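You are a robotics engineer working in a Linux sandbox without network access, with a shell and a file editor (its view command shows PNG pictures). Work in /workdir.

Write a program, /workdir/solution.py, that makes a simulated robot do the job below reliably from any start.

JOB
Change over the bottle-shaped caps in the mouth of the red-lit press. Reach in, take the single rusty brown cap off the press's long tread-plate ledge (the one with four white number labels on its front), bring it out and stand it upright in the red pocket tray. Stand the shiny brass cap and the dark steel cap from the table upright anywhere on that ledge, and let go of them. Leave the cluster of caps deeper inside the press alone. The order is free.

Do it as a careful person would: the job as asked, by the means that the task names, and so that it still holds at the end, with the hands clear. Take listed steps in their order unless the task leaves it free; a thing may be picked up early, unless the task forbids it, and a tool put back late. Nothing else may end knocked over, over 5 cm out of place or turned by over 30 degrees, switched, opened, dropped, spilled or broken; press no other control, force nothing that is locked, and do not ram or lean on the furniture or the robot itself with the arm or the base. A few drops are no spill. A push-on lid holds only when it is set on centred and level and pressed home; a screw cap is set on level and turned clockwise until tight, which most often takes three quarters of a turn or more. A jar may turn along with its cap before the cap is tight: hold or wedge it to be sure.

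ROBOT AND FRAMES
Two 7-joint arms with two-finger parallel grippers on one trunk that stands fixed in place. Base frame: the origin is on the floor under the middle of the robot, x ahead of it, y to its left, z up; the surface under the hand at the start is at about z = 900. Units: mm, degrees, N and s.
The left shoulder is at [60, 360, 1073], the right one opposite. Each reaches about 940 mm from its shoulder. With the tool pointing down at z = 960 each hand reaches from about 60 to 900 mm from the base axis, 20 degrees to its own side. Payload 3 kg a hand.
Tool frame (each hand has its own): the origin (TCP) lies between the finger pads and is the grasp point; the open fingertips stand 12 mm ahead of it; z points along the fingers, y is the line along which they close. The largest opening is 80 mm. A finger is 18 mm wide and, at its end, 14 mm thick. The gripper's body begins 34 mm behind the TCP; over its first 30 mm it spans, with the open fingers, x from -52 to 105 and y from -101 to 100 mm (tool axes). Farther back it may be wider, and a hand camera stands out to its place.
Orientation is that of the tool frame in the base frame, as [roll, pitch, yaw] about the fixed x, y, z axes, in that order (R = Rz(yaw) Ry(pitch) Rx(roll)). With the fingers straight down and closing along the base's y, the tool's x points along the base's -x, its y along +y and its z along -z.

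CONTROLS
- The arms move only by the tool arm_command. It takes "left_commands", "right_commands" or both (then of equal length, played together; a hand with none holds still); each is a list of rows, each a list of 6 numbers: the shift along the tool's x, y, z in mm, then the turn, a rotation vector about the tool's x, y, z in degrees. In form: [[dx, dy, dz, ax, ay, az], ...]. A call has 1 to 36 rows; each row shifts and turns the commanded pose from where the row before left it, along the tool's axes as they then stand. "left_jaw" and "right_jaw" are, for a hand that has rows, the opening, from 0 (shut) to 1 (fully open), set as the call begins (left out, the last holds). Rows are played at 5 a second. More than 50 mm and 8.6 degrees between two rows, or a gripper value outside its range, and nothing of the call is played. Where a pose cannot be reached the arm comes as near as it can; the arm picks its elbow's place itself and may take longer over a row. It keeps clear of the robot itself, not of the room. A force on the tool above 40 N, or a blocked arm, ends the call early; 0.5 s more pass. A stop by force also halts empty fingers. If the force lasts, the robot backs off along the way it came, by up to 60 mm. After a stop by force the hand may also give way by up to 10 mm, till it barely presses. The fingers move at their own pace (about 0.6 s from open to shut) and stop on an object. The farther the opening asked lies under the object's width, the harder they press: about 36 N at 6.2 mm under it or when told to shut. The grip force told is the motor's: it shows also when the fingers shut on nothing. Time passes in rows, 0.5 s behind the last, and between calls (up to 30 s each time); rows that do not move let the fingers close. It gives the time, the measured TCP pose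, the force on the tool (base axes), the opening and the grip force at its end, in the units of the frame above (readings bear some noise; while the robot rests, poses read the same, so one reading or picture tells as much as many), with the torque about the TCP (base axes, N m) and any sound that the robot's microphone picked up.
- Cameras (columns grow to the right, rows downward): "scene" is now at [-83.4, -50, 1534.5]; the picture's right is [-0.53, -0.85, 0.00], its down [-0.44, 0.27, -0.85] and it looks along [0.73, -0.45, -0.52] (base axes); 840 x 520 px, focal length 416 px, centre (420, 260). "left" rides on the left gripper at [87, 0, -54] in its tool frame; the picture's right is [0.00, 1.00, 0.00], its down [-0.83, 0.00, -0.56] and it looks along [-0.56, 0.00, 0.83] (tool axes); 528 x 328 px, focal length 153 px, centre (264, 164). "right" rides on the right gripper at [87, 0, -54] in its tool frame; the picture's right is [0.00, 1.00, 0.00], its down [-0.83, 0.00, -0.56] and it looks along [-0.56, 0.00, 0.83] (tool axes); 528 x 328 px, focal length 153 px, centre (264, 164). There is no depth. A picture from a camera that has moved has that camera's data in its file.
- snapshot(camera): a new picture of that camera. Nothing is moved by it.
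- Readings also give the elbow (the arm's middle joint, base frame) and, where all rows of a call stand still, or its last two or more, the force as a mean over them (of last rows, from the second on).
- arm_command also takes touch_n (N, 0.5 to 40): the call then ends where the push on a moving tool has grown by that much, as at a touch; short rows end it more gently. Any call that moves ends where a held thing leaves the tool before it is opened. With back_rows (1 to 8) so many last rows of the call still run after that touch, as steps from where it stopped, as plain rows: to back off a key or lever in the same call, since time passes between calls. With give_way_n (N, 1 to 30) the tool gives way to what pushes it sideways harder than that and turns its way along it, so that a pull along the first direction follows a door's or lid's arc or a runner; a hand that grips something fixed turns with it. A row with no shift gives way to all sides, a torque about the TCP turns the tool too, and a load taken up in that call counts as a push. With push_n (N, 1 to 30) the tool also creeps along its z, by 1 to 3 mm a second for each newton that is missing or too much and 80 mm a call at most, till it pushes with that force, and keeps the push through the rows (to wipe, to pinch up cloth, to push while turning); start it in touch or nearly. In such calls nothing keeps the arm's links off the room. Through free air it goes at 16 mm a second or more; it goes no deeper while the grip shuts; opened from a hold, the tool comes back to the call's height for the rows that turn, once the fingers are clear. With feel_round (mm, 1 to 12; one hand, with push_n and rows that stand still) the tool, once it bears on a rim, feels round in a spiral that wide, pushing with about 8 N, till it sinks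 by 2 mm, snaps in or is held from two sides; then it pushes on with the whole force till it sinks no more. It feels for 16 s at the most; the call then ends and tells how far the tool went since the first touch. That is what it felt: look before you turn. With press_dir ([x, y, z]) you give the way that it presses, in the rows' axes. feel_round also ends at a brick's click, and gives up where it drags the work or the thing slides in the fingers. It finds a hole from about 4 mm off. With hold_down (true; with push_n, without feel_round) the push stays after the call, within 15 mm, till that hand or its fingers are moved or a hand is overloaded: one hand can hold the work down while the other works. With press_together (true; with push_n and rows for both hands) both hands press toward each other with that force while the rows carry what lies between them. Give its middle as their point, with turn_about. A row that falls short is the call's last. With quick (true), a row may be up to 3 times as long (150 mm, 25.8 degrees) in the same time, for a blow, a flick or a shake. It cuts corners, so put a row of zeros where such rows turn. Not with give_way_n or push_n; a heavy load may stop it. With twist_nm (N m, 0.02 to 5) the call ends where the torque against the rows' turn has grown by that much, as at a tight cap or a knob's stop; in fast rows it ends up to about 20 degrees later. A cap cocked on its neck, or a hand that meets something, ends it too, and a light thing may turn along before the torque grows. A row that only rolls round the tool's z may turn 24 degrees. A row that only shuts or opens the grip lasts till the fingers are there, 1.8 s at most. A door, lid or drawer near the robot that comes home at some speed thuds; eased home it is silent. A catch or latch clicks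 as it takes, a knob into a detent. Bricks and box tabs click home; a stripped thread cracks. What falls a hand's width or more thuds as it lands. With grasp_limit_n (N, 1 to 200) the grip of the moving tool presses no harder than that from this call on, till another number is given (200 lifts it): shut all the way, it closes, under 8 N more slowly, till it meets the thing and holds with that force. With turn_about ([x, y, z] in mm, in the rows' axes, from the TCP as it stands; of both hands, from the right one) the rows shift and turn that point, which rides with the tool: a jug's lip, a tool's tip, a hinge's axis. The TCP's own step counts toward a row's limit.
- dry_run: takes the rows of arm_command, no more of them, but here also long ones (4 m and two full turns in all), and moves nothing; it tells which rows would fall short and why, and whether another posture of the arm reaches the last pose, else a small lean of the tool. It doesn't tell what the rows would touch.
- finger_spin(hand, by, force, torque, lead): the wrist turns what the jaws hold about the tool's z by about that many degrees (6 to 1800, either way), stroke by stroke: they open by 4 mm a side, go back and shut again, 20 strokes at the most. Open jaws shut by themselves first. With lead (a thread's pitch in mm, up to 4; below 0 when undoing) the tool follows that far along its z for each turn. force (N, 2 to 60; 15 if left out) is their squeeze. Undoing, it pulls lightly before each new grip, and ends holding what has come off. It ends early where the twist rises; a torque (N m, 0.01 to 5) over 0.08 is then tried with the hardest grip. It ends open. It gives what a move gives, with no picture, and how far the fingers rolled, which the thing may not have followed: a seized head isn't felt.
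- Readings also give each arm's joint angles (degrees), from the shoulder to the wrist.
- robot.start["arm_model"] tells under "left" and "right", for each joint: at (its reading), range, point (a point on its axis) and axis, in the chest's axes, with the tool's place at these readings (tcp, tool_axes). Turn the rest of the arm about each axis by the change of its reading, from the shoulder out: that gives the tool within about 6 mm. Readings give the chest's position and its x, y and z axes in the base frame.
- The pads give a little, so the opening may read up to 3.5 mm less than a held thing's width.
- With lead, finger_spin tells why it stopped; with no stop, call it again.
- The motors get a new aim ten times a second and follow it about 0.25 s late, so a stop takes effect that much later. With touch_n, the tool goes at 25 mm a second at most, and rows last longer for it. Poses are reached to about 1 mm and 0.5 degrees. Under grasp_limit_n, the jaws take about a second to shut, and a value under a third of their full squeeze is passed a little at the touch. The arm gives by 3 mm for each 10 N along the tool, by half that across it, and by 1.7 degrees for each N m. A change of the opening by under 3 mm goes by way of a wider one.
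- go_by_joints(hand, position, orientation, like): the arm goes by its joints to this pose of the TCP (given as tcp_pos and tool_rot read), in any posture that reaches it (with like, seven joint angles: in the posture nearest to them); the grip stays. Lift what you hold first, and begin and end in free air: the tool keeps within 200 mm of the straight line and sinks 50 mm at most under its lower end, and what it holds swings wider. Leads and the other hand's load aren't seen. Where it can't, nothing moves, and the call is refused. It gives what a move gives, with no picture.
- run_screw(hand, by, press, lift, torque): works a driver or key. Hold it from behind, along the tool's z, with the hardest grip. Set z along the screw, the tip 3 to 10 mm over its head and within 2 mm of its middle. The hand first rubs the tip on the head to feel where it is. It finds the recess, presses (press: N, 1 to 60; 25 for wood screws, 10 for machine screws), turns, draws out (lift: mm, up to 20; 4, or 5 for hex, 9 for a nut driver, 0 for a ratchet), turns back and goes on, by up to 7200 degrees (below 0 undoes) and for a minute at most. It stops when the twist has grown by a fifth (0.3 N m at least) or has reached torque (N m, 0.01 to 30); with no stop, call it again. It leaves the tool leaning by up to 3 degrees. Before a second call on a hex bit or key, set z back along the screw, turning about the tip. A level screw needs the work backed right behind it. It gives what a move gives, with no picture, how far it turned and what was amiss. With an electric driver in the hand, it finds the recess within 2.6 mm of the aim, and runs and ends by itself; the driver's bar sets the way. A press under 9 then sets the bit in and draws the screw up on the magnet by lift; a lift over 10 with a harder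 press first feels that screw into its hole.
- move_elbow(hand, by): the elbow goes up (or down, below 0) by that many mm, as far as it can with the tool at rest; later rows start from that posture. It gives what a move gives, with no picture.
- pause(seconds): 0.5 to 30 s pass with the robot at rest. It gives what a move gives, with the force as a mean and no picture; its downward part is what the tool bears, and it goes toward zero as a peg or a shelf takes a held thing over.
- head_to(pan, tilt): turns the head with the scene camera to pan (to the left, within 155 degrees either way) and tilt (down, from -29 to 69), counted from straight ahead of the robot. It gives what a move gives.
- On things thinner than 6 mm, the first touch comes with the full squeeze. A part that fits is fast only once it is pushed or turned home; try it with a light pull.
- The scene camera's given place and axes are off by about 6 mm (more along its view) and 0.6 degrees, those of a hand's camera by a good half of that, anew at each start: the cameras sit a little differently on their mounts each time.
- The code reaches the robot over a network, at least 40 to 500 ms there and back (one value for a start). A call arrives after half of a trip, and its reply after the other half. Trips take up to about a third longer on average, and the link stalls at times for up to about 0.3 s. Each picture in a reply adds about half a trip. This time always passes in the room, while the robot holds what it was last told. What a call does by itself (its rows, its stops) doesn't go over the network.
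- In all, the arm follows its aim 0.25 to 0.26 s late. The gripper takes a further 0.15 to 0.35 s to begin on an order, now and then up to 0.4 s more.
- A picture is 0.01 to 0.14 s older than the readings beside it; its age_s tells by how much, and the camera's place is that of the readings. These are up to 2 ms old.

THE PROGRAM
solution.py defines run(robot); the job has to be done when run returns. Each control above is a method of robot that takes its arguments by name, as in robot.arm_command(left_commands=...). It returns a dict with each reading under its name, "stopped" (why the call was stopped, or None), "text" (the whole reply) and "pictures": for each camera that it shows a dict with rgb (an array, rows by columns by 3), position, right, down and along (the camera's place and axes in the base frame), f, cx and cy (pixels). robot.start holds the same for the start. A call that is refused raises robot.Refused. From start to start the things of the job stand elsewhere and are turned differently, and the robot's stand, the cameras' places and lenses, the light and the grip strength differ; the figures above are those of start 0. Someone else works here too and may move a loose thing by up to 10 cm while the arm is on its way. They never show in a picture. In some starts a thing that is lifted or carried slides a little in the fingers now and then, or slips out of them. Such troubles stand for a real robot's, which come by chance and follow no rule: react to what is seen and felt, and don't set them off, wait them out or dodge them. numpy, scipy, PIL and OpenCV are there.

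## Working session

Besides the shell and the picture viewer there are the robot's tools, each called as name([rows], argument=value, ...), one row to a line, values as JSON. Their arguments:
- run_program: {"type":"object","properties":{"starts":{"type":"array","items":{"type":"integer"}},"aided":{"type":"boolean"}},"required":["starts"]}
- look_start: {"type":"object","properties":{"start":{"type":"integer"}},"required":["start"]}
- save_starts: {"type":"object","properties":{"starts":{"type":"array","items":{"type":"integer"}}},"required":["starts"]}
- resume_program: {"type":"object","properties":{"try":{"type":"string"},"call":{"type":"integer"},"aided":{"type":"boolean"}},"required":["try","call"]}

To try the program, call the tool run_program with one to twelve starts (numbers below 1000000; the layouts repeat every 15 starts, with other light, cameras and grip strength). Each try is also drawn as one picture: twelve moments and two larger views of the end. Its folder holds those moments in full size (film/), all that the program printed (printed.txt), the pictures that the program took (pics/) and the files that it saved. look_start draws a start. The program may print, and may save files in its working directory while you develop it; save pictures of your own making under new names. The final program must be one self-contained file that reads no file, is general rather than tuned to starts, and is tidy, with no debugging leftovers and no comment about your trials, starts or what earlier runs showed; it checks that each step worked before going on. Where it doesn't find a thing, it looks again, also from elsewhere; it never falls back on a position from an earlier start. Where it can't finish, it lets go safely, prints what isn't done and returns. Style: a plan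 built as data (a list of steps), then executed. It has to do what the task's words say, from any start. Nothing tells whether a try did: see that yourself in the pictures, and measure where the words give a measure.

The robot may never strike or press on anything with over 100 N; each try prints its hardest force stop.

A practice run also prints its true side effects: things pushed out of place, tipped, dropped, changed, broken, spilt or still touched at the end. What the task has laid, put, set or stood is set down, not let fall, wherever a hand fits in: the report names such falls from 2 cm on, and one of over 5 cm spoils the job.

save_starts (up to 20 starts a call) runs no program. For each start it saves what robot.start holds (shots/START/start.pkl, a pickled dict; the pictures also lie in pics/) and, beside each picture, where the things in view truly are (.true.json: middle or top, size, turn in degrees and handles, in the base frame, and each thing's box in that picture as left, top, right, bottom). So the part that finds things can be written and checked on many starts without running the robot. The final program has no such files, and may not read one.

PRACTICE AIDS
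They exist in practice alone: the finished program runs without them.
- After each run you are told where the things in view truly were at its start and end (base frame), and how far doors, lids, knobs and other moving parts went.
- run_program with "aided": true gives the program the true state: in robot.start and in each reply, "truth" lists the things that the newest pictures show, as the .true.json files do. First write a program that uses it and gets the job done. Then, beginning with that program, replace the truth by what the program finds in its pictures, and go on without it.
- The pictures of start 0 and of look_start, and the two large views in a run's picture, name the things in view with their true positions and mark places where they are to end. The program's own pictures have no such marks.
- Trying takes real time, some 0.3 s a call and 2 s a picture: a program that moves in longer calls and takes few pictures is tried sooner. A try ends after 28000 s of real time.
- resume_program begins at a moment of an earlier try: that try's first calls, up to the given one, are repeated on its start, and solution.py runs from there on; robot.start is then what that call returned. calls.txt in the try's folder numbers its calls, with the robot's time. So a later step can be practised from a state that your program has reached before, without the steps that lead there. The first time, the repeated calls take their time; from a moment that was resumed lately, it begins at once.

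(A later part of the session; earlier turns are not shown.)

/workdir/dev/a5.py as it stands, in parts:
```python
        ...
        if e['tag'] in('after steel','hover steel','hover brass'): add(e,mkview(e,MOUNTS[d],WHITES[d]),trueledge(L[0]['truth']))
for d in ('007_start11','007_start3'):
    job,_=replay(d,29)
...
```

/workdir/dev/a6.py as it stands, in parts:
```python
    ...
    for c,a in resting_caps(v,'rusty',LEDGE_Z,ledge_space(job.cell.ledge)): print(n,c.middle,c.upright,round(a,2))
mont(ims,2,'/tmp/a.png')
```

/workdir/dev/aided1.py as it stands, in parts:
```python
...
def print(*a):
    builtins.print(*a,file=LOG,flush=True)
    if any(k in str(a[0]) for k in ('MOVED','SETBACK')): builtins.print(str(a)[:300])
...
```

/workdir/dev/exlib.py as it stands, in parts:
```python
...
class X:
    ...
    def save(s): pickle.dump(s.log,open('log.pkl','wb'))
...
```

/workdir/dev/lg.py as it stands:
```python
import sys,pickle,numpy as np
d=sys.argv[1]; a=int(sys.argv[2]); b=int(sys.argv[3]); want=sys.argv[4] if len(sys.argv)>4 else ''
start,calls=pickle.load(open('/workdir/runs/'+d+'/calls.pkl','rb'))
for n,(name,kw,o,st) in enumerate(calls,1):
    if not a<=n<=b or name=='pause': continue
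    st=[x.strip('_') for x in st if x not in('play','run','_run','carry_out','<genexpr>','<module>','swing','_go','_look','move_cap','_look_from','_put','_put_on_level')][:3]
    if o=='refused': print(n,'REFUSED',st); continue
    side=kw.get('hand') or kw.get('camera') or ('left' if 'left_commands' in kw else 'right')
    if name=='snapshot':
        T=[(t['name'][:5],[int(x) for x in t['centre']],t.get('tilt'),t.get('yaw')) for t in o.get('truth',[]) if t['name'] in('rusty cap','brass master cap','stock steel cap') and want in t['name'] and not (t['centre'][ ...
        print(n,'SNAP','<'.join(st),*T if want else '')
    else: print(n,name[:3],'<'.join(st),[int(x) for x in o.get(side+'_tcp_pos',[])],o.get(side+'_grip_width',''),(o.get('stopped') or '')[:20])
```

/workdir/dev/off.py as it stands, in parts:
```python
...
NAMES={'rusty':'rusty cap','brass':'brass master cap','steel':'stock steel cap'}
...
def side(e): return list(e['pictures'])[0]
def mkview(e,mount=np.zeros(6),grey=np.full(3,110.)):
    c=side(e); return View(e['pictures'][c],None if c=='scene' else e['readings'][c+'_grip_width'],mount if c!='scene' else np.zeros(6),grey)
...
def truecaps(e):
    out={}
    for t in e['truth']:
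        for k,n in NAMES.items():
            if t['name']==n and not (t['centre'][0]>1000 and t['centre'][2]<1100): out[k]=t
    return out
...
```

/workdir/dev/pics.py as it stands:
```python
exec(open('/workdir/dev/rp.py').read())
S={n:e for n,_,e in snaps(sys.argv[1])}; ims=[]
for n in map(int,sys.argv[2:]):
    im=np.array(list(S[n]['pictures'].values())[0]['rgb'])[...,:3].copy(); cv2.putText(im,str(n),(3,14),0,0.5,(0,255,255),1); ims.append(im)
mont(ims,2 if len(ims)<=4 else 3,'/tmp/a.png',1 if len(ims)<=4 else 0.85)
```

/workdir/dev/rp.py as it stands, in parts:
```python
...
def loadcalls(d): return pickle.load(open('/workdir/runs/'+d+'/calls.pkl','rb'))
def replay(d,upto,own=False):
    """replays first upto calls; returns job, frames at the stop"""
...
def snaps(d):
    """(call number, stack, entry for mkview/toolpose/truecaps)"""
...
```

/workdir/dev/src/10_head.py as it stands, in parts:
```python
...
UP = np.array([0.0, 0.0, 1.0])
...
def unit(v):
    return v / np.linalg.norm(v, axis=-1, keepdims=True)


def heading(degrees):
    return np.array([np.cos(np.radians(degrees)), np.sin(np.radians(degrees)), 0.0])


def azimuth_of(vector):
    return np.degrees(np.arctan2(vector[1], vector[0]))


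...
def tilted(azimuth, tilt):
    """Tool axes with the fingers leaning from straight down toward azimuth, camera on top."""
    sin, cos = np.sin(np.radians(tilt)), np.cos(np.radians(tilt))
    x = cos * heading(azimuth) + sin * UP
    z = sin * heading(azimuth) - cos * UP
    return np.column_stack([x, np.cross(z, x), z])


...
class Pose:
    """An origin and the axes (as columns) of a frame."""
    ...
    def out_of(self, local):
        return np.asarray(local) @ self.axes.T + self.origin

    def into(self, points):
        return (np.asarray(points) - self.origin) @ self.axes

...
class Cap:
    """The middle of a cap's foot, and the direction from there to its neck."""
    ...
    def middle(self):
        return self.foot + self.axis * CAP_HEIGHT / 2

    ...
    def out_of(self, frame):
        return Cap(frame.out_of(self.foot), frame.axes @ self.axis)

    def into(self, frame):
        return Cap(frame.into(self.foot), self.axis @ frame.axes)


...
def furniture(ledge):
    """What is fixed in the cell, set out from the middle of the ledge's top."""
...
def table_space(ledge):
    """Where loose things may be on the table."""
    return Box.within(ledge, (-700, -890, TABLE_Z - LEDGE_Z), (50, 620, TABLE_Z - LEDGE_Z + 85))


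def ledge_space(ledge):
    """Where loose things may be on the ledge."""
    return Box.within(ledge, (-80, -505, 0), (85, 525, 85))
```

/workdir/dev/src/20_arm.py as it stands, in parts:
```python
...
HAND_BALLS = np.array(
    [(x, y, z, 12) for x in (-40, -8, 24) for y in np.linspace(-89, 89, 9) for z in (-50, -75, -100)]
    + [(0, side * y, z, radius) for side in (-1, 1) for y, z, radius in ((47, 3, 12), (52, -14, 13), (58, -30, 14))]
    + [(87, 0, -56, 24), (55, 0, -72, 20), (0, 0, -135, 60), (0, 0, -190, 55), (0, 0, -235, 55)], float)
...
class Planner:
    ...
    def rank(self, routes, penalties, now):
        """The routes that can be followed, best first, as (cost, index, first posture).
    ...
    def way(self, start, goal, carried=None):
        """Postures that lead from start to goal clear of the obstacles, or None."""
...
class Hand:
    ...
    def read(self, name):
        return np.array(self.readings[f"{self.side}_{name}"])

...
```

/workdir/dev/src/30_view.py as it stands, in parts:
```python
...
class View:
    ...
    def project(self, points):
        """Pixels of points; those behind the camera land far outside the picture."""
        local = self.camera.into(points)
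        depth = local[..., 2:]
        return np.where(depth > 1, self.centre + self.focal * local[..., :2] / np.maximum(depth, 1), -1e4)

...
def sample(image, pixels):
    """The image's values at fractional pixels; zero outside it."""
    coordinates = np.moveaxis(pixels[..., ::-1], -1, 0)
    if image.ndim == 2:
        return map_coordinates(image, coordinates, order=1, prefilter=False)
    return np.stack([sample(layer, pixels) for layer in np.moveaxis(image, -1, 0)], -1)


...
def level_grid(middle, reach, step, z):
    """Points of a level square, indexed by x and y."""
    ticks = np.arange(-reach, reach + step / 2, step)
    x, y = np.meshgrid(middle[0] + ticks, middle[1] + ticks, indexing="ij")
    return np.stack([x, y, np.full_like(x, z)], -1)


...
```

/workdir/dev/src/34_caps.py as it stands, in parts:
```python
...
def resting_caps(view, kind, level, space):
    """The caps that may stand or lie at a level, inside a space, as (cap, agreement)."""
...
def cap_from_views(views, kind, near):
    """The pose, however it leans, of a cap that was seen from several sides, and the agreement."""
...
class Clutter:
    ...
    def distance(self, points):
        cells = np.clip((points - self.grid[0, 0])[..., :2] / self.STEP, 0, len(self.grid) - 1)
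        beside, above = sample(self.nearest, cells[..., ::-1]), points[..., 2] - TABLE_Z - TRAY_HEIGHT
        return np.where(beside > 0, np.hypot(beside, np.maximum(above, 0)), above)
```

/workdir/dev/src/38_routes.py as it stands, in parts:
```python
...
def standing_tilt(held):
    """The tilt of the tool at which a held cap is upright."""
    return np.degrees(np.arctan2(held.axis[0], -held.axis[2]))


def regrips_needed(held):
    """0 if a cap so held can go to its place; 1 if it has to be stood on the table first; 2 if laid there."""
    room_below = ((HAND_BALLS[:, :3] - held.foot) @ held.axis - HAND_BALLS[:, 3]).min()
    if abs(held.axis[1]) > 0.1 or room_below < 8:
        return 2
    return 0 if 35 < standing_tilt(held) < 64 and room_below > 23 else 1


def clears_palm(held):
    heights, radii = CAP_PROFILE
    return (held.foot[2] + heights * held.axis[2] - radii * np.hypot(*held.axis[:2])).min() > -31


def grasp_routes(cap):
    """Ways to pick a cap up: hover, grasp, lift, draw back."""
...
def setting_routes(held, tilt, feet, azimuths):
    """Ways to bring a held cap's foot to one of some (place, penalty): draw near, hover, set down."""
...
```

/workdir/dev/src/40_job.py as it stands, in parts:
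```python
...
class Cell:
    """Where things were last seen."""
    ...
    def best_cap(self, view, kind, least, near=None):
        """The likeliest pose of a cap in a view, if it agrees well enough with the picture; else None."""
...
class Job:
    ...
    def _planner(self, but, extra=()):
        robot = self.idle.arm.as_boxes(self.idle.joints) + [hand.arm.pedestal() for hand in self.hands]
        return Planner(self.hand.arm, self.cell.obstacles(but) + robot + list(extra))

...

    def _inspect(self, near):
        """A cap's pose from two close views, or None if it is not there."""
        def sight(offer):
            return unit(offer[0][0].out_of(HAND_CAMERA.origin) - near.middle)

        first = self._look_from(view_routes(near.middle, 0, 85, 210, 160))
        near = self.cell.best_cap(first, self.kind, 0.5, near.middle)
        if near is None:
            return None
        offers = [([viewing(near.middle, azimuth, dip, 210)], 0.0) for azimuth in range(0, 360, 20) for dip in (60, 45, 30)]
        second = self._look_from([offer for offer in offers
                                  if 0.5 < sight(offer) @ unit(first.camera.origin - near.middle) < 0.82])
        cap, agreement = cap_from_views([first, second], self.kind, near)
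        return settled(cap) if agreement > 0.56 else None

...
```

```bash
cd /workdir/dev; cat > a7.py <<'E'
exec(open('/workdir/dev/rp.py').read())
for d,n in (('008_start6',53),('008_start9',53)):
    job,fr=replay(d,n)
    print(d,{k:(c.middle.round().tolist(),c.axis.round(2).tolist()) for k,c in job.cell.caps.items()}, job.kind)
    job,fr=replay(d,40)
    print(d,{k:(c.middle.round().tolist(),c.axis.round(2).tolist()) for k,c in job.cell.caps.items()}, job.kind)
    S=snaps(d)
    for m,st,e in S[:9]:
        if side(e)=='scene': continue
        v=mkview(e,**job.lens); T=truecaps(e)
        print(m,st[1:3],[(k,c.middle.round().tolist(),c.upright,round(a,2)) for k in ('brass','steel') for c,a in sorted(resting_caps(v,k,900,table_space(job.cell.ledge)),key=lambda x:-x[1]-0.07*x[0].upright)[:1]])
E
python a7.py | sed 's/np.float64//g; s/np\.//g'; python pics.py 008_start6 7 19 53 57
```

```text
stand the brass cap on the ledge: the arm finds no way there
stand the brass cap on the ledge: the arm finds no way there
008_start6 {'steel': ([339.0, 584.0, 939.0], [0.0, 0.0, 1.0]), 'rusty': ([343.0, 382.0, 939.0], [0.0, 0.0, 1.0])} brass
008_start6 {'brass': ([297.0, 489.0, 939.0], [0.0, 0.0, 1.0]), 'steel': ([339.0, 584.0, 939.0], [0.0, 0.0, 1.0]), 'rusty': ([906.0, 312.0, 1205.0], [0.0, 0.0, 1.0])} rusty
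5 ['_look_from', 'calibrate_camera'] [('brass', [297.0, 489.0, 939.0], True_, (0.88)), ('steel', [339.0, 584.0, 939.0], True_, (0.9))]
8 ['_look_from', 'calibrate_camera'] [('brass', [538.0, 371.0, 939.0], True_, (0.55))]
11 ['_look_from', 'calibrate_camera'] [('brass', [298.0, 490.0, 939.0], True_, (0.89))]
15 ['_look_from', 'calibrate_camera'] [('brass', [298.0, 485.0, 939.0], True_, (0.89)), ('steel', [340.0, 577.0, 939.0], True_, (0.93))]
19 ['_look_from', 'measure_ledge'] []
22 ['_pick', 'move_cap'] []
25 ['_pick', 'move_cap'] [('brass', [859.0, 362.0, 939.0], True_, (0.63))]
31 ['_check_hold', '_pick'] [('steel', [608.0, 712.0, 939.0], True_, (0.49))]
35 ['_check_hold', '_hover'] [('brass', [297.0, 489.0, 939.0], True_, (0.91)), ('steel', [339.0, 585.0, 939.0], True_, (0.91))]
stand the brass cap on the ledge: the arm finds no way there
stand the brass cap on the ledge: the arm finds no way there
008_start9 {'steel': ([359.0, -115.0, 939.0], [0.0, 0.0, 1.0]), 'rusty': ([335.0, -351.0, 939.0], [0.0, 0.0, 1.0])} brass
008_start9 {'brass': ([342.0, -232.0, 939.0], [0.0, 0.0, 1.0]), 'steel': ([359.0, -115.0, 939.0], [0.0, 0.0, 1.0]), 'rusty': ([869.0, -413.0, 1205.0], [0.0, 0.0, 1.0])} rusty
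5 ['_look_from', 'calibrate_camera'] [('brass', [342.0, -232.0, 939.0], True_, (0.92)), ('steel', [359.0, -115.0, 939.0], True_, (0.92))]
8 ['_look_from', 'calibrate_camera'] [('brass', [500.0, -374.0, 918.0], False_, (0.62))]
12 ['_look_from', 'calibrate_camera'] [('brass', [341.0, -234.0, 939.0], True_, (0.92))]
16 ['_look_from', 'calibrate_camera'] [('brass', [342.0, -236.0, 939.0], True_, (0.92)), ('steel', [359.0, -126.0, 939.0], True_, (0.84))]
20 ['_look_from', 'measure_ledge'] [('brass', [510.0, -356.0, 918.0], False_, (0.88))]
23 ['_pick', 'move_cap'] []
26 ['_pick', 'move_cap'] [('brass', [796.0, -377.0, 939.0], True_, (0.61))]
32 ['_check_hold', '_pick'] [('steel', [562.0, -35.0, 939.0], True_, (0.46))]
36 ['_check_hold', '_hover'] [('brass', [341.0, -231.0, 939.0], True_, (0.93)), ('steel', [359.0, -114.0, 939.0], True_, (0.93))]Traceback (most recent call last):
  File "/workdir/dev/pics.py", line 4, in <module>
    im=np.array(list(S[n]['pictures'].values())[0]['rgb'])[...,:3].copy(); cv2.putText(im,str(n),(3,14),0,0.5,(0,255,255),1); ims.append(im)
                     ~^^^
KeyError: 7
```

```bash
cd /workdir/dev; python lg.py 008_start6 41 49; cat > a8.py <<'E'
exec(open('/workdir/dev/rp.py').read())
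for d,n in (('008_start6',45),('008_start9',46)):
    job,fr=replay(d,n); job.kind='brass'
    cap=Cap(np.array([297,489,900.]) if d[-1]=='6' else np.array([342,-233,900.]),UP)
    pl=job._planner('brass'); offers=grasp_routes(cap)
    def who(p):
        c=p.out_of(HAND_BALLS[:,:3]); g=[(o.distance(c)-HAND_BALLS[:,3]).min() for o in pl.obstacles]; return (int(min(g)),int(np.argmin(g)))
    print([ (az*10,min(map(who,offers[az*4][0]))) for az in range(36)])
    print(len(furniture(job.cell.ledge)),list(job.cell.caps))
    ok=[o for o in offers if min(map(pl.hand_gap,o[0]))>=3]
    rk=pl.rank(*zip(*ok),job.hand.joints); print(len(ok),len(rk))
    tr=job._planner(None,[table_space(job.cell.ledge), ledge_space(job.cell.ledge)])
    for c,i,q in rk[:12]: print(round(c),round(azimuth_of(ok[i][0][0].axes[:,2])),np.degrees(q).round(),tr.way(job.hand.joints,q) is not None)
    print(np.degrees(job.hand.joints))
E
python a8.py
```

```text
42 SNAP put_in_tray
43 arm set_jaw<release<put_in_tray [347, 382, 951] 79.8 
44 arm glide<release<put_in_tray [414, 401, 1032] 79.8 
46 SNAP release<put_in_tray
47 go_ inspect<locate [284, 559, 1060] 79.8 
49 SNAP inspect<locate
[(0, (-14, 33)), (10, (-39, 33)), (20, (-49, 33)), (30, (-37, 33)), (40, (-35, 33)), (50, (-22, 33)), (60, (-23, 19)), (70, (-20, 19)), (80, (-15, 19)), (90, (-5, 19)), (100, (-2, 19)), (110, (-2, 19)), (120, (-2, 19)), (130, (-2, 19)), (140, (-10, 19)), (150, (-17, 19)), (160, (-20, 19)), (170, (-22, 19)), (180, (-15, 18)), (190, (-24, 18)), (200, (-20, 18)), (210, (-20, 18)), (220, (-20, 18)), (230, (-12, 18)), (240, (-10, 18)), (250, (-12, 18)), (260, (-11, 18)), (270, (-16, 18)), (280, (-20, 18)), (290, (-20, 18)), (300, (-25, 18)), (310, (-15, 18)), (320, (-14, 18)), (330, (2, 18)), (340, (3, 16)), (350, (-21, 33))]
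16 ['brass', 'steel', 'rusty']
4 0
[ 14.4  -1.3 -23.4 125.7   3.8 100.    5.3]
[(0, (-4, 34)), (10, (-31, 34)), (20, (-28, 34)), (30, (-21, 19)), (40, (-20, 19)), (50, (-17, 19)), (60, (-8, 19)), (70, (-3, 19)), (80, (-2, 19)), (90, (-2, 19)), (100, (-2, 19)), (110, (-3, 19)), (120, (-15, 19)), (130, (-18, 19)), (140, (-21, 19)), (150, (-15, 19)), (160, (-9, 19)), (170, (0, 19)), (180, (0, 14)), (190, (-7, 18)), (200, (-17, 18)), (210, (-21, 18)), (220, (-18, 18)), (230, (-14, 18)), (240, (-4, 18)), (250, (-2, 18)), (260, (-2, 18)), (270, (-2, 18)), (280, (-2, 18)), (290, (-11, 18)), (300, (-16, 18)), (310, (-20, 18)), (320, (-21, 18)), (330, (-9, 18)), (340, (-4, 18)), (350, (6, 16))]
16 ['brass', 'steel', 'rusty']
2 0
[ -4.3  -2.9   5.  127.3   0.8 100.1   0.7]
```

```bash
cd /workdir/dev; python lg.py 008_start7 76 250 steel | grep -v ' go_ ' | cut -c1-130
```

```text
78 SNAP pick ('stock', [321, 18, 939], 0, 143.0)
79 arm glide<pick [321, 20, 944] 79.5 
81 SNAP pick ('stock', [321, 18, 939], 0, 143.0)
82 arm glide<pick [321, 19, 944] 79.5 
83 arm set_jaw<pick [322, 18, 944] 37.0 
84 arm glide<pick [322, 17, 988] 37.0 
85 arm glide<pick [257, 42, 1054] 37.0 
87 SNAP check_hold<pick ('stock', [258, 42, 1049], 0, 143.0)
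89 arm set_jaw<recover [761, -200, 1322] 80.2 
93 SNAP search<locate ('stock', [701, -156, 918], 90, -2.0)
96 SNAP inspect<search<locate ('stock', [701, -156, 918], 90, -2.0)
100 SNAP inspect<search<locate ('stock', [701, -156, 918], 90, -2.0)
104 SNAP pick ('stock', [701, -156, 918], 90, -2.0)
105 arm glide<pick [697, -119, 947] 80.2 
106 arm creep<pick [700, -142, 926] 80.2 
107 arm set_jaw<pick [700, -142, 926] 36.7 
108 arm glide<pick [700, -143, 966] 36.7 
109 arm glide<pick [683, -63, 1031] 36.7 
111 SNAP check_hold<pick ('stock', [686, -77, 1023], 90, 13.0)
114 SNAP check_hold<hover<put_on_table ('stock', [626, -33, 1017], 91, 0.0)
115 arm glide<hover<put_on_table [626, -96, 967] 36.7 
116 arm creep<touch_down<put_on_table [625, -96, 927] 36.7 stopped in row 22 (r
117 arm set_jaw<release<put_on_table [625, -97, 927] 79.4 
118 arm glide<release<put_on_table [624, -17, 1000] 79.4 
120 SNAP release<put_on_table ('stock', [625, -111, 918], 90, -1.0)
123 SNAP inspect<locate ('stock', [625, -111, 918], 90, -1.0)
127 SNAP inspect<locate ('stock', [625, -111, 918], 90, -1.0)
130 SNAP pick ('stock', [625, -111, 918], 90, -1.0)
131 arm glide<pick [623, -139, 942] 79.4 
132 arm creep<pick [627, -116, 928] 79.4 
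133 arm set_jaw<pick [627, -116, 927] 36.5 
134 arm glide<pick [628, -116, 969] 36.5 
135 arm glide<pick [621, -200, 1020] 0.0 stopped in row 7 (ri
136 arm set_jaw<recover [621, -200, 1020] 79.9 
141 SNAP search<locate ('stock', [602, -146, 918], 90, 1.0)
144 SNAP inspect<search<locate ('stock', [602, -146, 918], 90, 1.0)
148 SNAP inspect<search<locate ('stock', [602, -146, 918], 90, 1.0)
152 SNAP pick ('stock', [602, -146, 918], 90, 1.0)
153 arm glide<pick [599, -165, 958] 79.9 
154 arm creep<pick [596, -157, 930] 79.9 
155 arm set_jaw<pick [596, -157, 930] 36.3 
156 arm glide<pick [597, -159, 973] 36.6 
157 arm glide<pick [598, -183, 1061] 36.6 
159 SNAP check_hold<pick ('stock', [599, -171, 1049], 90, -4.0)
161 arm set_jaw<recover [603, -197, 1032] 80.0 
166 SNAP search<locate ('stock', [616, -321, 918], 90, 16.0)
169 SNAP inspect<search<locate ('stock', [616, -321, 918], 90, 16.0)
173 SNAP inspect<search<locate ('stock', [616, -321, 918], 90, 16.0)
177 SNAP pick ('stock', [616, -321, 918], 90, 16.0)
178 arm glide<pick [611, -301, 951] 80.0 
179 arm creep<pick [612, -310, 923] 80.0 
180 arm set_jaw<pick [612, -310, 923] 36.5 
181 arm glide<pick [612, -309, 966] 0.1 stopped in row 5 (ri
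182 arm set_jaw<recover [612, -309, 966] 80.0 
188 SNAP search<locate ('stock', [616, -324, 918], 90, 16.0)
191 SNAP inspect<search<locate ('stock', [616, -324, 918], 90, 16.0)
195 SNAP inspect<search<locate ('stock', [616, -324, 918], 90, 16.0)
199 SNAP pick ('stock', [616, -324, 918], 90, 16.0)
200 arm glide<pick [610, -305, 953] 80.0 
201 arm creep<pick [615, -313, 928] 80.0 
202 arm set_jaw<pick [615, -313, 928] 36.7 
203 arm glide<pick [614, -313, 971] 36.7 
204 arm glide<pick [605, -283, 1059] 36.7 
206 SNAP check_hold<pick ('stock', [608, -294, 1048], 91, 16.0)
210 SNAP check_hold<hover<put_on_table ('stock', [636, -218, 1004], 4, 107.0)
211 arm glide<hover<put_on_table [635, -302, 990] 36.8 
212 arm creep<touch_down<put_on_table [635, -302, 950] 36.8 stopped in row 21 (r
213 arm set_jaw<release<put_on_table [635, -302, 950] 79.1 
214 arm glide<release<put_on_table [636, -205, 989] 79.1 
216 SNAP release<put_on_table ('stock', [636, -316, 939], 0, 108.0)
219 SNAP pick ('stock', [636, -316, 939], 0, 108.0)
220 arm glide<pick [636, -317, 945] 79.1 
222 SNAP pick ('stock', [636, -316, 939], 0, 108.0)
223 arm glide<pick [636, -315, 944] 79.1 
224 arm set_jaw<pick [636, -315, 944] 36.9 
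225 arm glide<pick [635, -316, 986] 36.9 
226 arm glide<pick [637, -244, 1055] 36.9 
228 SNAP check_hold<pick ('stock', [638, -245, 1049], 0, 107.0)
232 SNAP check_hold<hover<put_on_ledge ('stock', [762, -200, 1315], 0, -163.0)
233 arm glide<hover<put_on_ledge [832, -198, 1251] 36.9 
234 arm creep<touch_down<put_on_ledge [832, -200, 1210] 36.9 stopped in row 24 (r
235 arm set_jaw<release<put_on_ledge [831, -200, 1210] 79.7 
236 arm glide<release<put_on_ledge [760, -200, 1291] 79.7 
238 SNAP release<put_on_ledge ('stock', [833, -201, 1205], 0, -162.0)
241 SNAP check_cap ('stock', [833, -201, 1205], 0, -162.0)
244 SNAP check_cap ('stock', [833, -201, 1205], 0, -162.0)
248 SNAP check_cap ('stock', [833, -201, 1205], 0, -162.0)
```

```bash
cd /workdir/dev; cat > drops.py <<'E'
exec(open('/workdir/dev/rp.py').read())
for d in sys.argv[1:]:
    start,calls=loadcalls(d); T={}; print(d); cur=None
    for n,(name,kw,o,st) in enumerate(calls,1):
        if o=='refused': continue
        for t in o.get('truth',[]):
            if t['name'] in NAMES.values() and not (t['centre'][0]>1000 and t['centre'][2]<1100): T[t['name']]=t
        for s in('left','right'):
            if kw.get(s+'_jaw')==0.0 and not cur:
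                tool=Pose(np.array(o[s+'_tcp_pos']),Rotation.from_euler('xyz',o[s+'_tool_rot'],degrees=True).as_matrix())
                t=min(T.values(),key=lambda t:np.linalg.norm(tool.origin-t['centre']))
                cur=(s,o['clock']); ax=UP if t['tilt']<10 else heading(t['yaw']+90)
                print(' ',n,t['name'][:5],'tilt',t['tilt'],'mid in tool',tool.into(t['centre']).round(),'axis',(ax@tool.axes).round(2),'w',o[s+'_grip_width'],'F',o[s+'_grasp_force'],end=' -> ')
        if cur and cur[0]+'_grip_width' in o:
            if o[cur[0]+'_grip_width']<8: print('LOST after %.1fs'%(o['clock']-cur[1]),name,st[2 if name[0]=='a' else 1],o['stopped'],o.get('sound',''),o.get('sounds','')); cur=None
            elif kw.get(cur[0]+'_jaw')==1.0: print('released after %.1fs'%(o['clock']-cur[1])); cur=None
E
python drops.py 008_start7 008_start9 008_start4 | cut -c1-260
```

```text
008_start7
  27 rusty tilt 0 mid in tool [-5.  0.  4.] axis [ 0.7  -0.   -0.71] w 35.6 F 22.8 -> released after 27.3s
  54 brass tilt 0 mid in tool [-5. -0.  5.] axis [ 0.71 -0.   -0.71] w 36.6 F 22.7 -> released after 23.6s
  83 stock tilt 0 mid in tool [-4. -0.  4.] axis [ 0.71 -0.   -0.71] w 37.0 F 22.7 -> LOST after 9.6s go_by_joints <genexpr> stopped (right hand): the held thing left the tool; the commanded pose is now the measured one  
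  107 stock tilt 90 mid in tool [ 2. -0. 17.] axis [-0.61 -0.02 -0.79] w 36.7 F 23.1 -> released after 18.2s
  133 stock tilt 90 mid in tool [-5.  0. 10.] axis [ 0.56 -0.01  0.83] w 36.5 F 23.0 -> LOST after 4.0s arm_command _pick stopped in row 7 (right hand): the held thing left the tool; the commanded pose is now the measured one  
  155 stock tilt 90 mid in tool [-8. -1. 16.] axis [-0.94 -0.01  0.34] w 36.3 F 23.1 -> LOST after 9.1s go_by_joints <genexpr> stopped (right hand): the held thing left the tool; the commanded pose is now the measured one  
  180 stock tilt 90 mid in tool [-8.  0.  9.] axis [ 0.94  0.01 -0.34] w 36.5 F 23.7 -> LOST after 2.0s arm_command _pick stopped in row 5 (right hand): the held thing left the tool; the commanded pose is now the measured one  
  202 stock tilt 90 mid in tool [-7. -0. 14.] axis [ 0.94  0.03 -0.34] w 36.7 F 22.4 -> released after 21.3s
  224 stock tilt 0 mid in tool [-4. -0.  4.] axis [ 0.71  0.   -0.7 ] w 36.9 F 22.8 -> released after 21.4s
008_start9
  28 rusty tilt 0 mid in tool [-4.  0.  4.] axis [ 0.7  -0.   -0.71] w 36.6 F 32.0 -> released after 27.3s
  103 stock tilt 0 mid in tool [-5.  0.  4.] axis [ 0.77 -0.   -0.64] w 35.6 F 32.1 -> LOST after 1.6s arm_command _pick None  
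  133 stock tilt 90 mid in tool [-2.  1.  8.] axis [0.56 0.01 0.83] w 36.9 F 32.0 -> LOST after 3.9s arm_command _pick stopped in row 8 (right hand): the held thing left the tool; the commanded pose is now the measured one  
  153 stock tilt 90 mid in tool [-3.  0. 12.] axis [0.56 0.01 0.83] w 36.7 F 32.0 -> LOST after 1.6s arm_command _pick None  
  172 stock tilt 90 mid in tool [-5. -0. 11.] axis [-0.56 -0.01 -0.83] w 36.4 F 31.5 -> released after 22.4s
  195 stock tilt 0 mid in tool [-4. -0.  4.] axis [ 0.71 -0.   -0.71] w 36.7 F 32.3 -> LOST after 3.8s arm_command _pick stopped in row 7 (right hand): the held thing left the tool; the commanded pose is now the measured one  
  219 stock tilt 0 mid in tool [-5.  0.  4.] axis [ 0.77 -0.   -0.64] w 36.6 F 32.4 -> released after 22.7s
  249 brass tilt 0 mid in tool [-6.  0.  4.] axis [ 0.71  0.   -0.7 ] w 36.7 F 32.2 -> LOST after 3.8s arm_command _pick stopped in row 7 (right hand): the held thing left the tool; the commanded pose is now the measured one  
  270 brass tilt 0 mid in tool [-4. -0.  4.] axis [ 0.76  0.   -0.65] w 36.8 F 31.9 -> LOST after 10.4s go_by_joints <genexpr> None  
  295 brass tilt 90 mid in tool [11.  0. 17.] axis [ 0.72 -0.01  0.69] w 36.8 F 31.8 -> LOST after 3.6s arm_command _pick stopped in row 7 (right hand): the held thing left the tool; the commanded pose is now the measured one  
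  316 brass tilt 90 mid in tool [ 0. -0. 10.] axis [-0.77 -0.01 -0.64] w 36.6 F 32.1 -> released after 20.0s
  342 brass tilt 90 mid in tool [-5.  0.  8.] axis [-0.99  0.01  0.14] w 36.6 F 32.0 -> released after 17.7s
  368 brass tilt 90 mid in tool [-5.  0. 10.] axis [-0.98 -0.    0.21] w 36.5 F 32.0 -> LOST after 11.3s go_by_joints <genexpr> stopped (right hand): the held thing left the tool; the commanded pose is now the measured one  
008_start4
  353 brass tilt 0 mid in tool [-4.  0.  5.] axis [ 0.71 -0.01 -0.71] w 36.4 F 43.0 -> released after 24.1s
  378 stock tilt 0 mid in tool [-4.  0.  4.] axis [ 0.71  0.   -0.71] w 35.2 F 42.7 -> LOST after 3.7s arm_command _pick None  
  399 stock tilt 90 mid in tool [-7. -0.  6.] axis [-0.98 -0.    0.21] w 36.8 F 43.0 -> released after 25.1s
  422 stock tilt 0 mid in tool [-3. -0.  5.] axis [ 0.77  0.   -0.64] w 36.6 F 42.6 -> released after 24.4s
```

```bash
cd /workdir/dev; cat > a9.py <<'E'
exec(open('/workdir/dev/rp.py').read())
job,fr=replay('007_start11',18)
job.cell.caps={}
pl=job._planner('steel')
ys=range(-400,-99,50)
cap=Cap(np.array([450,-100,918.2]),heading(0))
for way,tilts in ((0,(-28,-24,-20,-16)),(180,(44,48,52,56,60,64))):
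  for tilt in tilts:
   for h,above in ((46,1),(50,1),(50,4)):
    g=Pose(cap.foot+h*cap.axis+above*UP,tilted(way,tilt)); held=cap.into(g)
    c=g.out_of(HAND_BALLS[:,:3]); tg=(c[:,2]-HAND_BALLS[:,3]-900).min()
    if tg<2.5 or not clears_palm(held): continue
    row=[];gm=-99
    for y in ys:
        az=np.arange(-40,41,10)+(0 if way==0 else 180)
        offers=setting_routes(held,standing_tilt(held),[(job.cell.ledge.out_of([-22,y,0]),0)],az)
        gm=max(gm,max(min(map(pl.hand_gap,o[0])) for o in offers))
        offers=[o for o in offers if min(map(pl.hand_gap,o[0]))>=3]
        rk=pl.rank(*zip(*offers),job.hand.joints) if offers else []
        row.append(int(rk[0][0]) if rk else -1)
    print(way,tilt,h,above,'table gap',round(tg,1),'theta',round(standing_tilt(held)),'regrips',regrips_needed(held),'ledge gap',round(gm,1),row)
E
python a9.py
```

```text
0 -28 46 1 table gap 3.8 theta 62 regrips 1 ledge gap 5.3 [33, 32, 31, 30, 30, 30, 31]
0 -28 50 1 table gap 3.8 theta 62 regrips 0 ledge gap 8.7 [28, 27, 26, 25, 25, 25, 26]
0 -28 50 4 table gap 6.8 theta 62 regrips 0 ledge gap 10.3 [26, 24, 23, 23, 22, 23, 24]
0 -24 46 1 table gap 4.5 theta 66 regrips 1 ledge gap 1.3 [-1, -1, -1, -1, -1, -1, -1]
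0 -24 50 1 table gap 4.5 theta 66 regrips 1 ledge gap 4.4 [34, 33, 32, 31, 31, 31, 32]
0 -24 50 4 table gap 7.5 theta 66 regrips 1 ledge gap 6.2 [32, 30, 29, 28, 28, 28, 29]
0 -20 46 1 table gap 4.4 theta 70 regrips 1 ledge gap -2.6 [-1, -1, -1, -1, -1, -1, -1]
0 -20 50 1 table gap 4.4 theta 70 regrips 1 ledge gap 0.2 [-1, -1, -1, -1, -1, -1, -1]
0 -20 50 4 table gap 7.4 theta 70 regrips 1 ledge gap 2.3 [-1, -1, -1, -1, -1, -1, -1]
0 -16 46 1 table gap 4.3 theta 74 regrips 1 ledge gap -5.8 [-1, -1, -1, -1, -1, -1, -1]
0 -16 50 1 table gap 4.3 theta 74 regrips 1 ledge gap -3.9 [-1, -1, -1, -1, -1, -1, -1]
0 -16 50 4 table gap 7.3 theta 74 regrips 1 ledge gap -1.5 [-1, -1, -1, -1, -1, -1, -1]
180 44 46 1 table gap 5.0 theta -46 regrips 2 ledge gap 23.8 [9, 9, 9, 9, 9, 10, -1]
180 44 50 1 table gap 5.0 theta -46 regrips 2 ledge gap 24.1 [9, 9, 9, 9, 9, 10, -1]
180 44 50 4 table gap 8.0 theta -46 regrips 2 ledge gap 27.1 [9, 9, 9, 9, 9, 10, -1]
180 48 46 1 table gap 5.2 theta -42 regrips 2 ledge gap 26.0 [10, 10, 9, 10, 10, -1, -1]
180 48 50 1 table gap 5.2 theta -42 regrips 1 ledge gap 26.9 [10, 10, 9, 10, 10, -1, -1]
180 48 50 4 table gap 8.2 theta -42 regrips 1 ledge gap 29.8 [10, 9, 9, 9, 10, -1, -1]
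180 52 46 1 table gap 5.4 theta -38 regrips 1 ledge gap 28.7 [10, 10, 10, 10, -1, -1, -1]
180 52 50 1 table gap 5.4 theta -38 regrips 1 ledge gap 30.1 [10, 10, 10, 10, -1, -1, -1]
180 52 50 4 table gap 8.4 theta -38 regrips 1 ledge gap 32.9 [10, 10, 10, 10, -1, -1, -1]
180 56 50 4 table gap 5.0 theta -34 regrips 1 ledge gap 35.5 [11, 11, 11, -1, -1, -1, -1]
```

```bash
cd /workdir/dev; cat > a10.py <<'E'
exec(open('/workdir/dev/rp.py').read())
import pickle
OUT=[]
for d in ('008_start7','008_start9','008_start4'):
    job,_=replay(d,18); S=snaps(d)
    for (n,st,e),(n2,st2,e2) in zip(S,S[1:]):
        if '_inspect' in st and '_inspect' in st2 and n2-n<=5 and unit(mkview(e).camera.axes[:,2])[2]<-0.75:
            for k,t in truecaps(e2).items():
                v=[mkview(x,**job.lens) for x in (e,e2)]
                if t['tilt']>45 and all(np.linalg.norm(x.camera.origin-t['centre'])<260 for x in v): OUT.append((d,n,k,t,e,e2,job.lens,job.cell.ledge))
pickle.dump([(d,n,k,t,e,e2,l,(ld.origin,ld.axes)) for d,n,k,t,e,e2,l,ld in OUT],open('/tmp/lying.pkl','wb'))
tiles=[]
for d,n,k,t,e,e2,lens,ld in OUT:
    v=[mkview(x,**lens) for x in (e,e2)]; cell=Cell(ld,ld)
    near=cell.best_cap(v[0],k,0.5,np.array(t['centre'])); cap,a=cap_from_views(v,k,near)
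    print(d[-1],n,k,'true',t['centre'],t['yaw'],t['foot_top_z'],'| first',round(azimuth_of(near.axis)),'two',cap.middle-t['centre'],round(azimuth_of(cap.axis)),cap.axis[2].round(2),round(a,2))
    col=[]
    for x in v:
        ahead=unit(t['centre']-x.camera.origin); right=unit(np.cross(x.camera.axes[:,1],ahead))
        pts=t['centre']+level_grid((0,0),55,1,0)[...,:2]@[np.cross(ahead,right),right]
        im=np.clip(sample(x.rgb,x.project(pts))*1.3,0,255).astype(np.uint8)
        r=unit(cap.top-x.camera.origin); r=r/(r@ahead)*np.linalg.norm(t['centre']-x.camera.origin)
        cv2.circle(im,(int(55+r@right),int(55+r@np.cross(ahead,right))),2,(255,0,0),-1); col.append(im)
    tiles.append(np.vstack(col))
Image.fromarray(np.hstack(tiles)).save('/tmp/a.png')
E
python a10.py
```

```text
7 96 steel true [701.0, -156.0, 918.0] -2.0 [892.0, 943.0] | first 92 two [-0.31  3.47  3.02] -92 0.01 0.94
7 123 steel true [625.0, -111.0, 918.0] -1.0 [892.0, 943.0] | first -91 two [0.6  2.48 2.3 ] -91 -0.05 0.75
7 144 steel true [602.0, -146.0, 918.0] 1.0 [892.0, 943.0] | first -87 two [-0.88  3.29  4.16] -93 0.17 0.9
7 169 steel true [616.0, -321.0, 918.0] 16.0 [894.0, 941.0] | first -75 two [ 0.34 -0.13  3.09] 106 -0.03 0.95
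7 191 steel true [616.0, -324.0, 918.0] 16.0 [894.0, 941.0] | first 105 two [ 0.35 -0.67  2.2 ] 106 -0.06 0.94
9 113 steel true [330.0, -80.0, 918.0] -138.0 [900.0, 936.0] | first 131 two [ 0.98 -0.93  1.8 ] 132 -0.07 0.92
9 124 steel true [408.0, -89.0, 918.0] -154.0 [900.0, 936.0] | first 116 two [ 1.19 -0.99  0.83] 117 -0.07 0.9
9 144 steel true [433.0, -94.0, 918.0] -138.0 [892.0, 943.0] | first 131 two [ 0.86 -0.21  2.54] 132 -0.06 0.89
9 163 steel true [458.0, -69.0, 918.0] 57.0 [892.0, 943.0] | first 147 two [ 1.36 -0.38  1.73] 148 -0.06 0.89
9 285 brass true [766.0, -522.0, 918.0] -137.0 [892.0, 943.0] | first -47 two [-2.72  3.03  0.54] -47 0.13 0.95
9 306 brass true [710.0, -420.0, 918.0] 30.0 [894.0, 941.0] | first -60 two [-1.67  2.91  0.57] -59 0.08 0.95
9 332 brass true [627.0, -38.0, 918.0] 59.0 [894.0, 941.0] | first -30 two [-2.19  2.19  1.49] -32 0.11 0.95
9 358 brass true [624.0, -38.0, 918.0] 60.0 [894.0, 941.0] | first -29 two [-2.57  2.29  1.25] -30 0.1 0.95
4 389 steel true [440.0, 15.0, 918.0] 135.0 [894.0, 941.0] | first -134 two [-1.59 -1.17  0.91] 47 0.05 0.82
```

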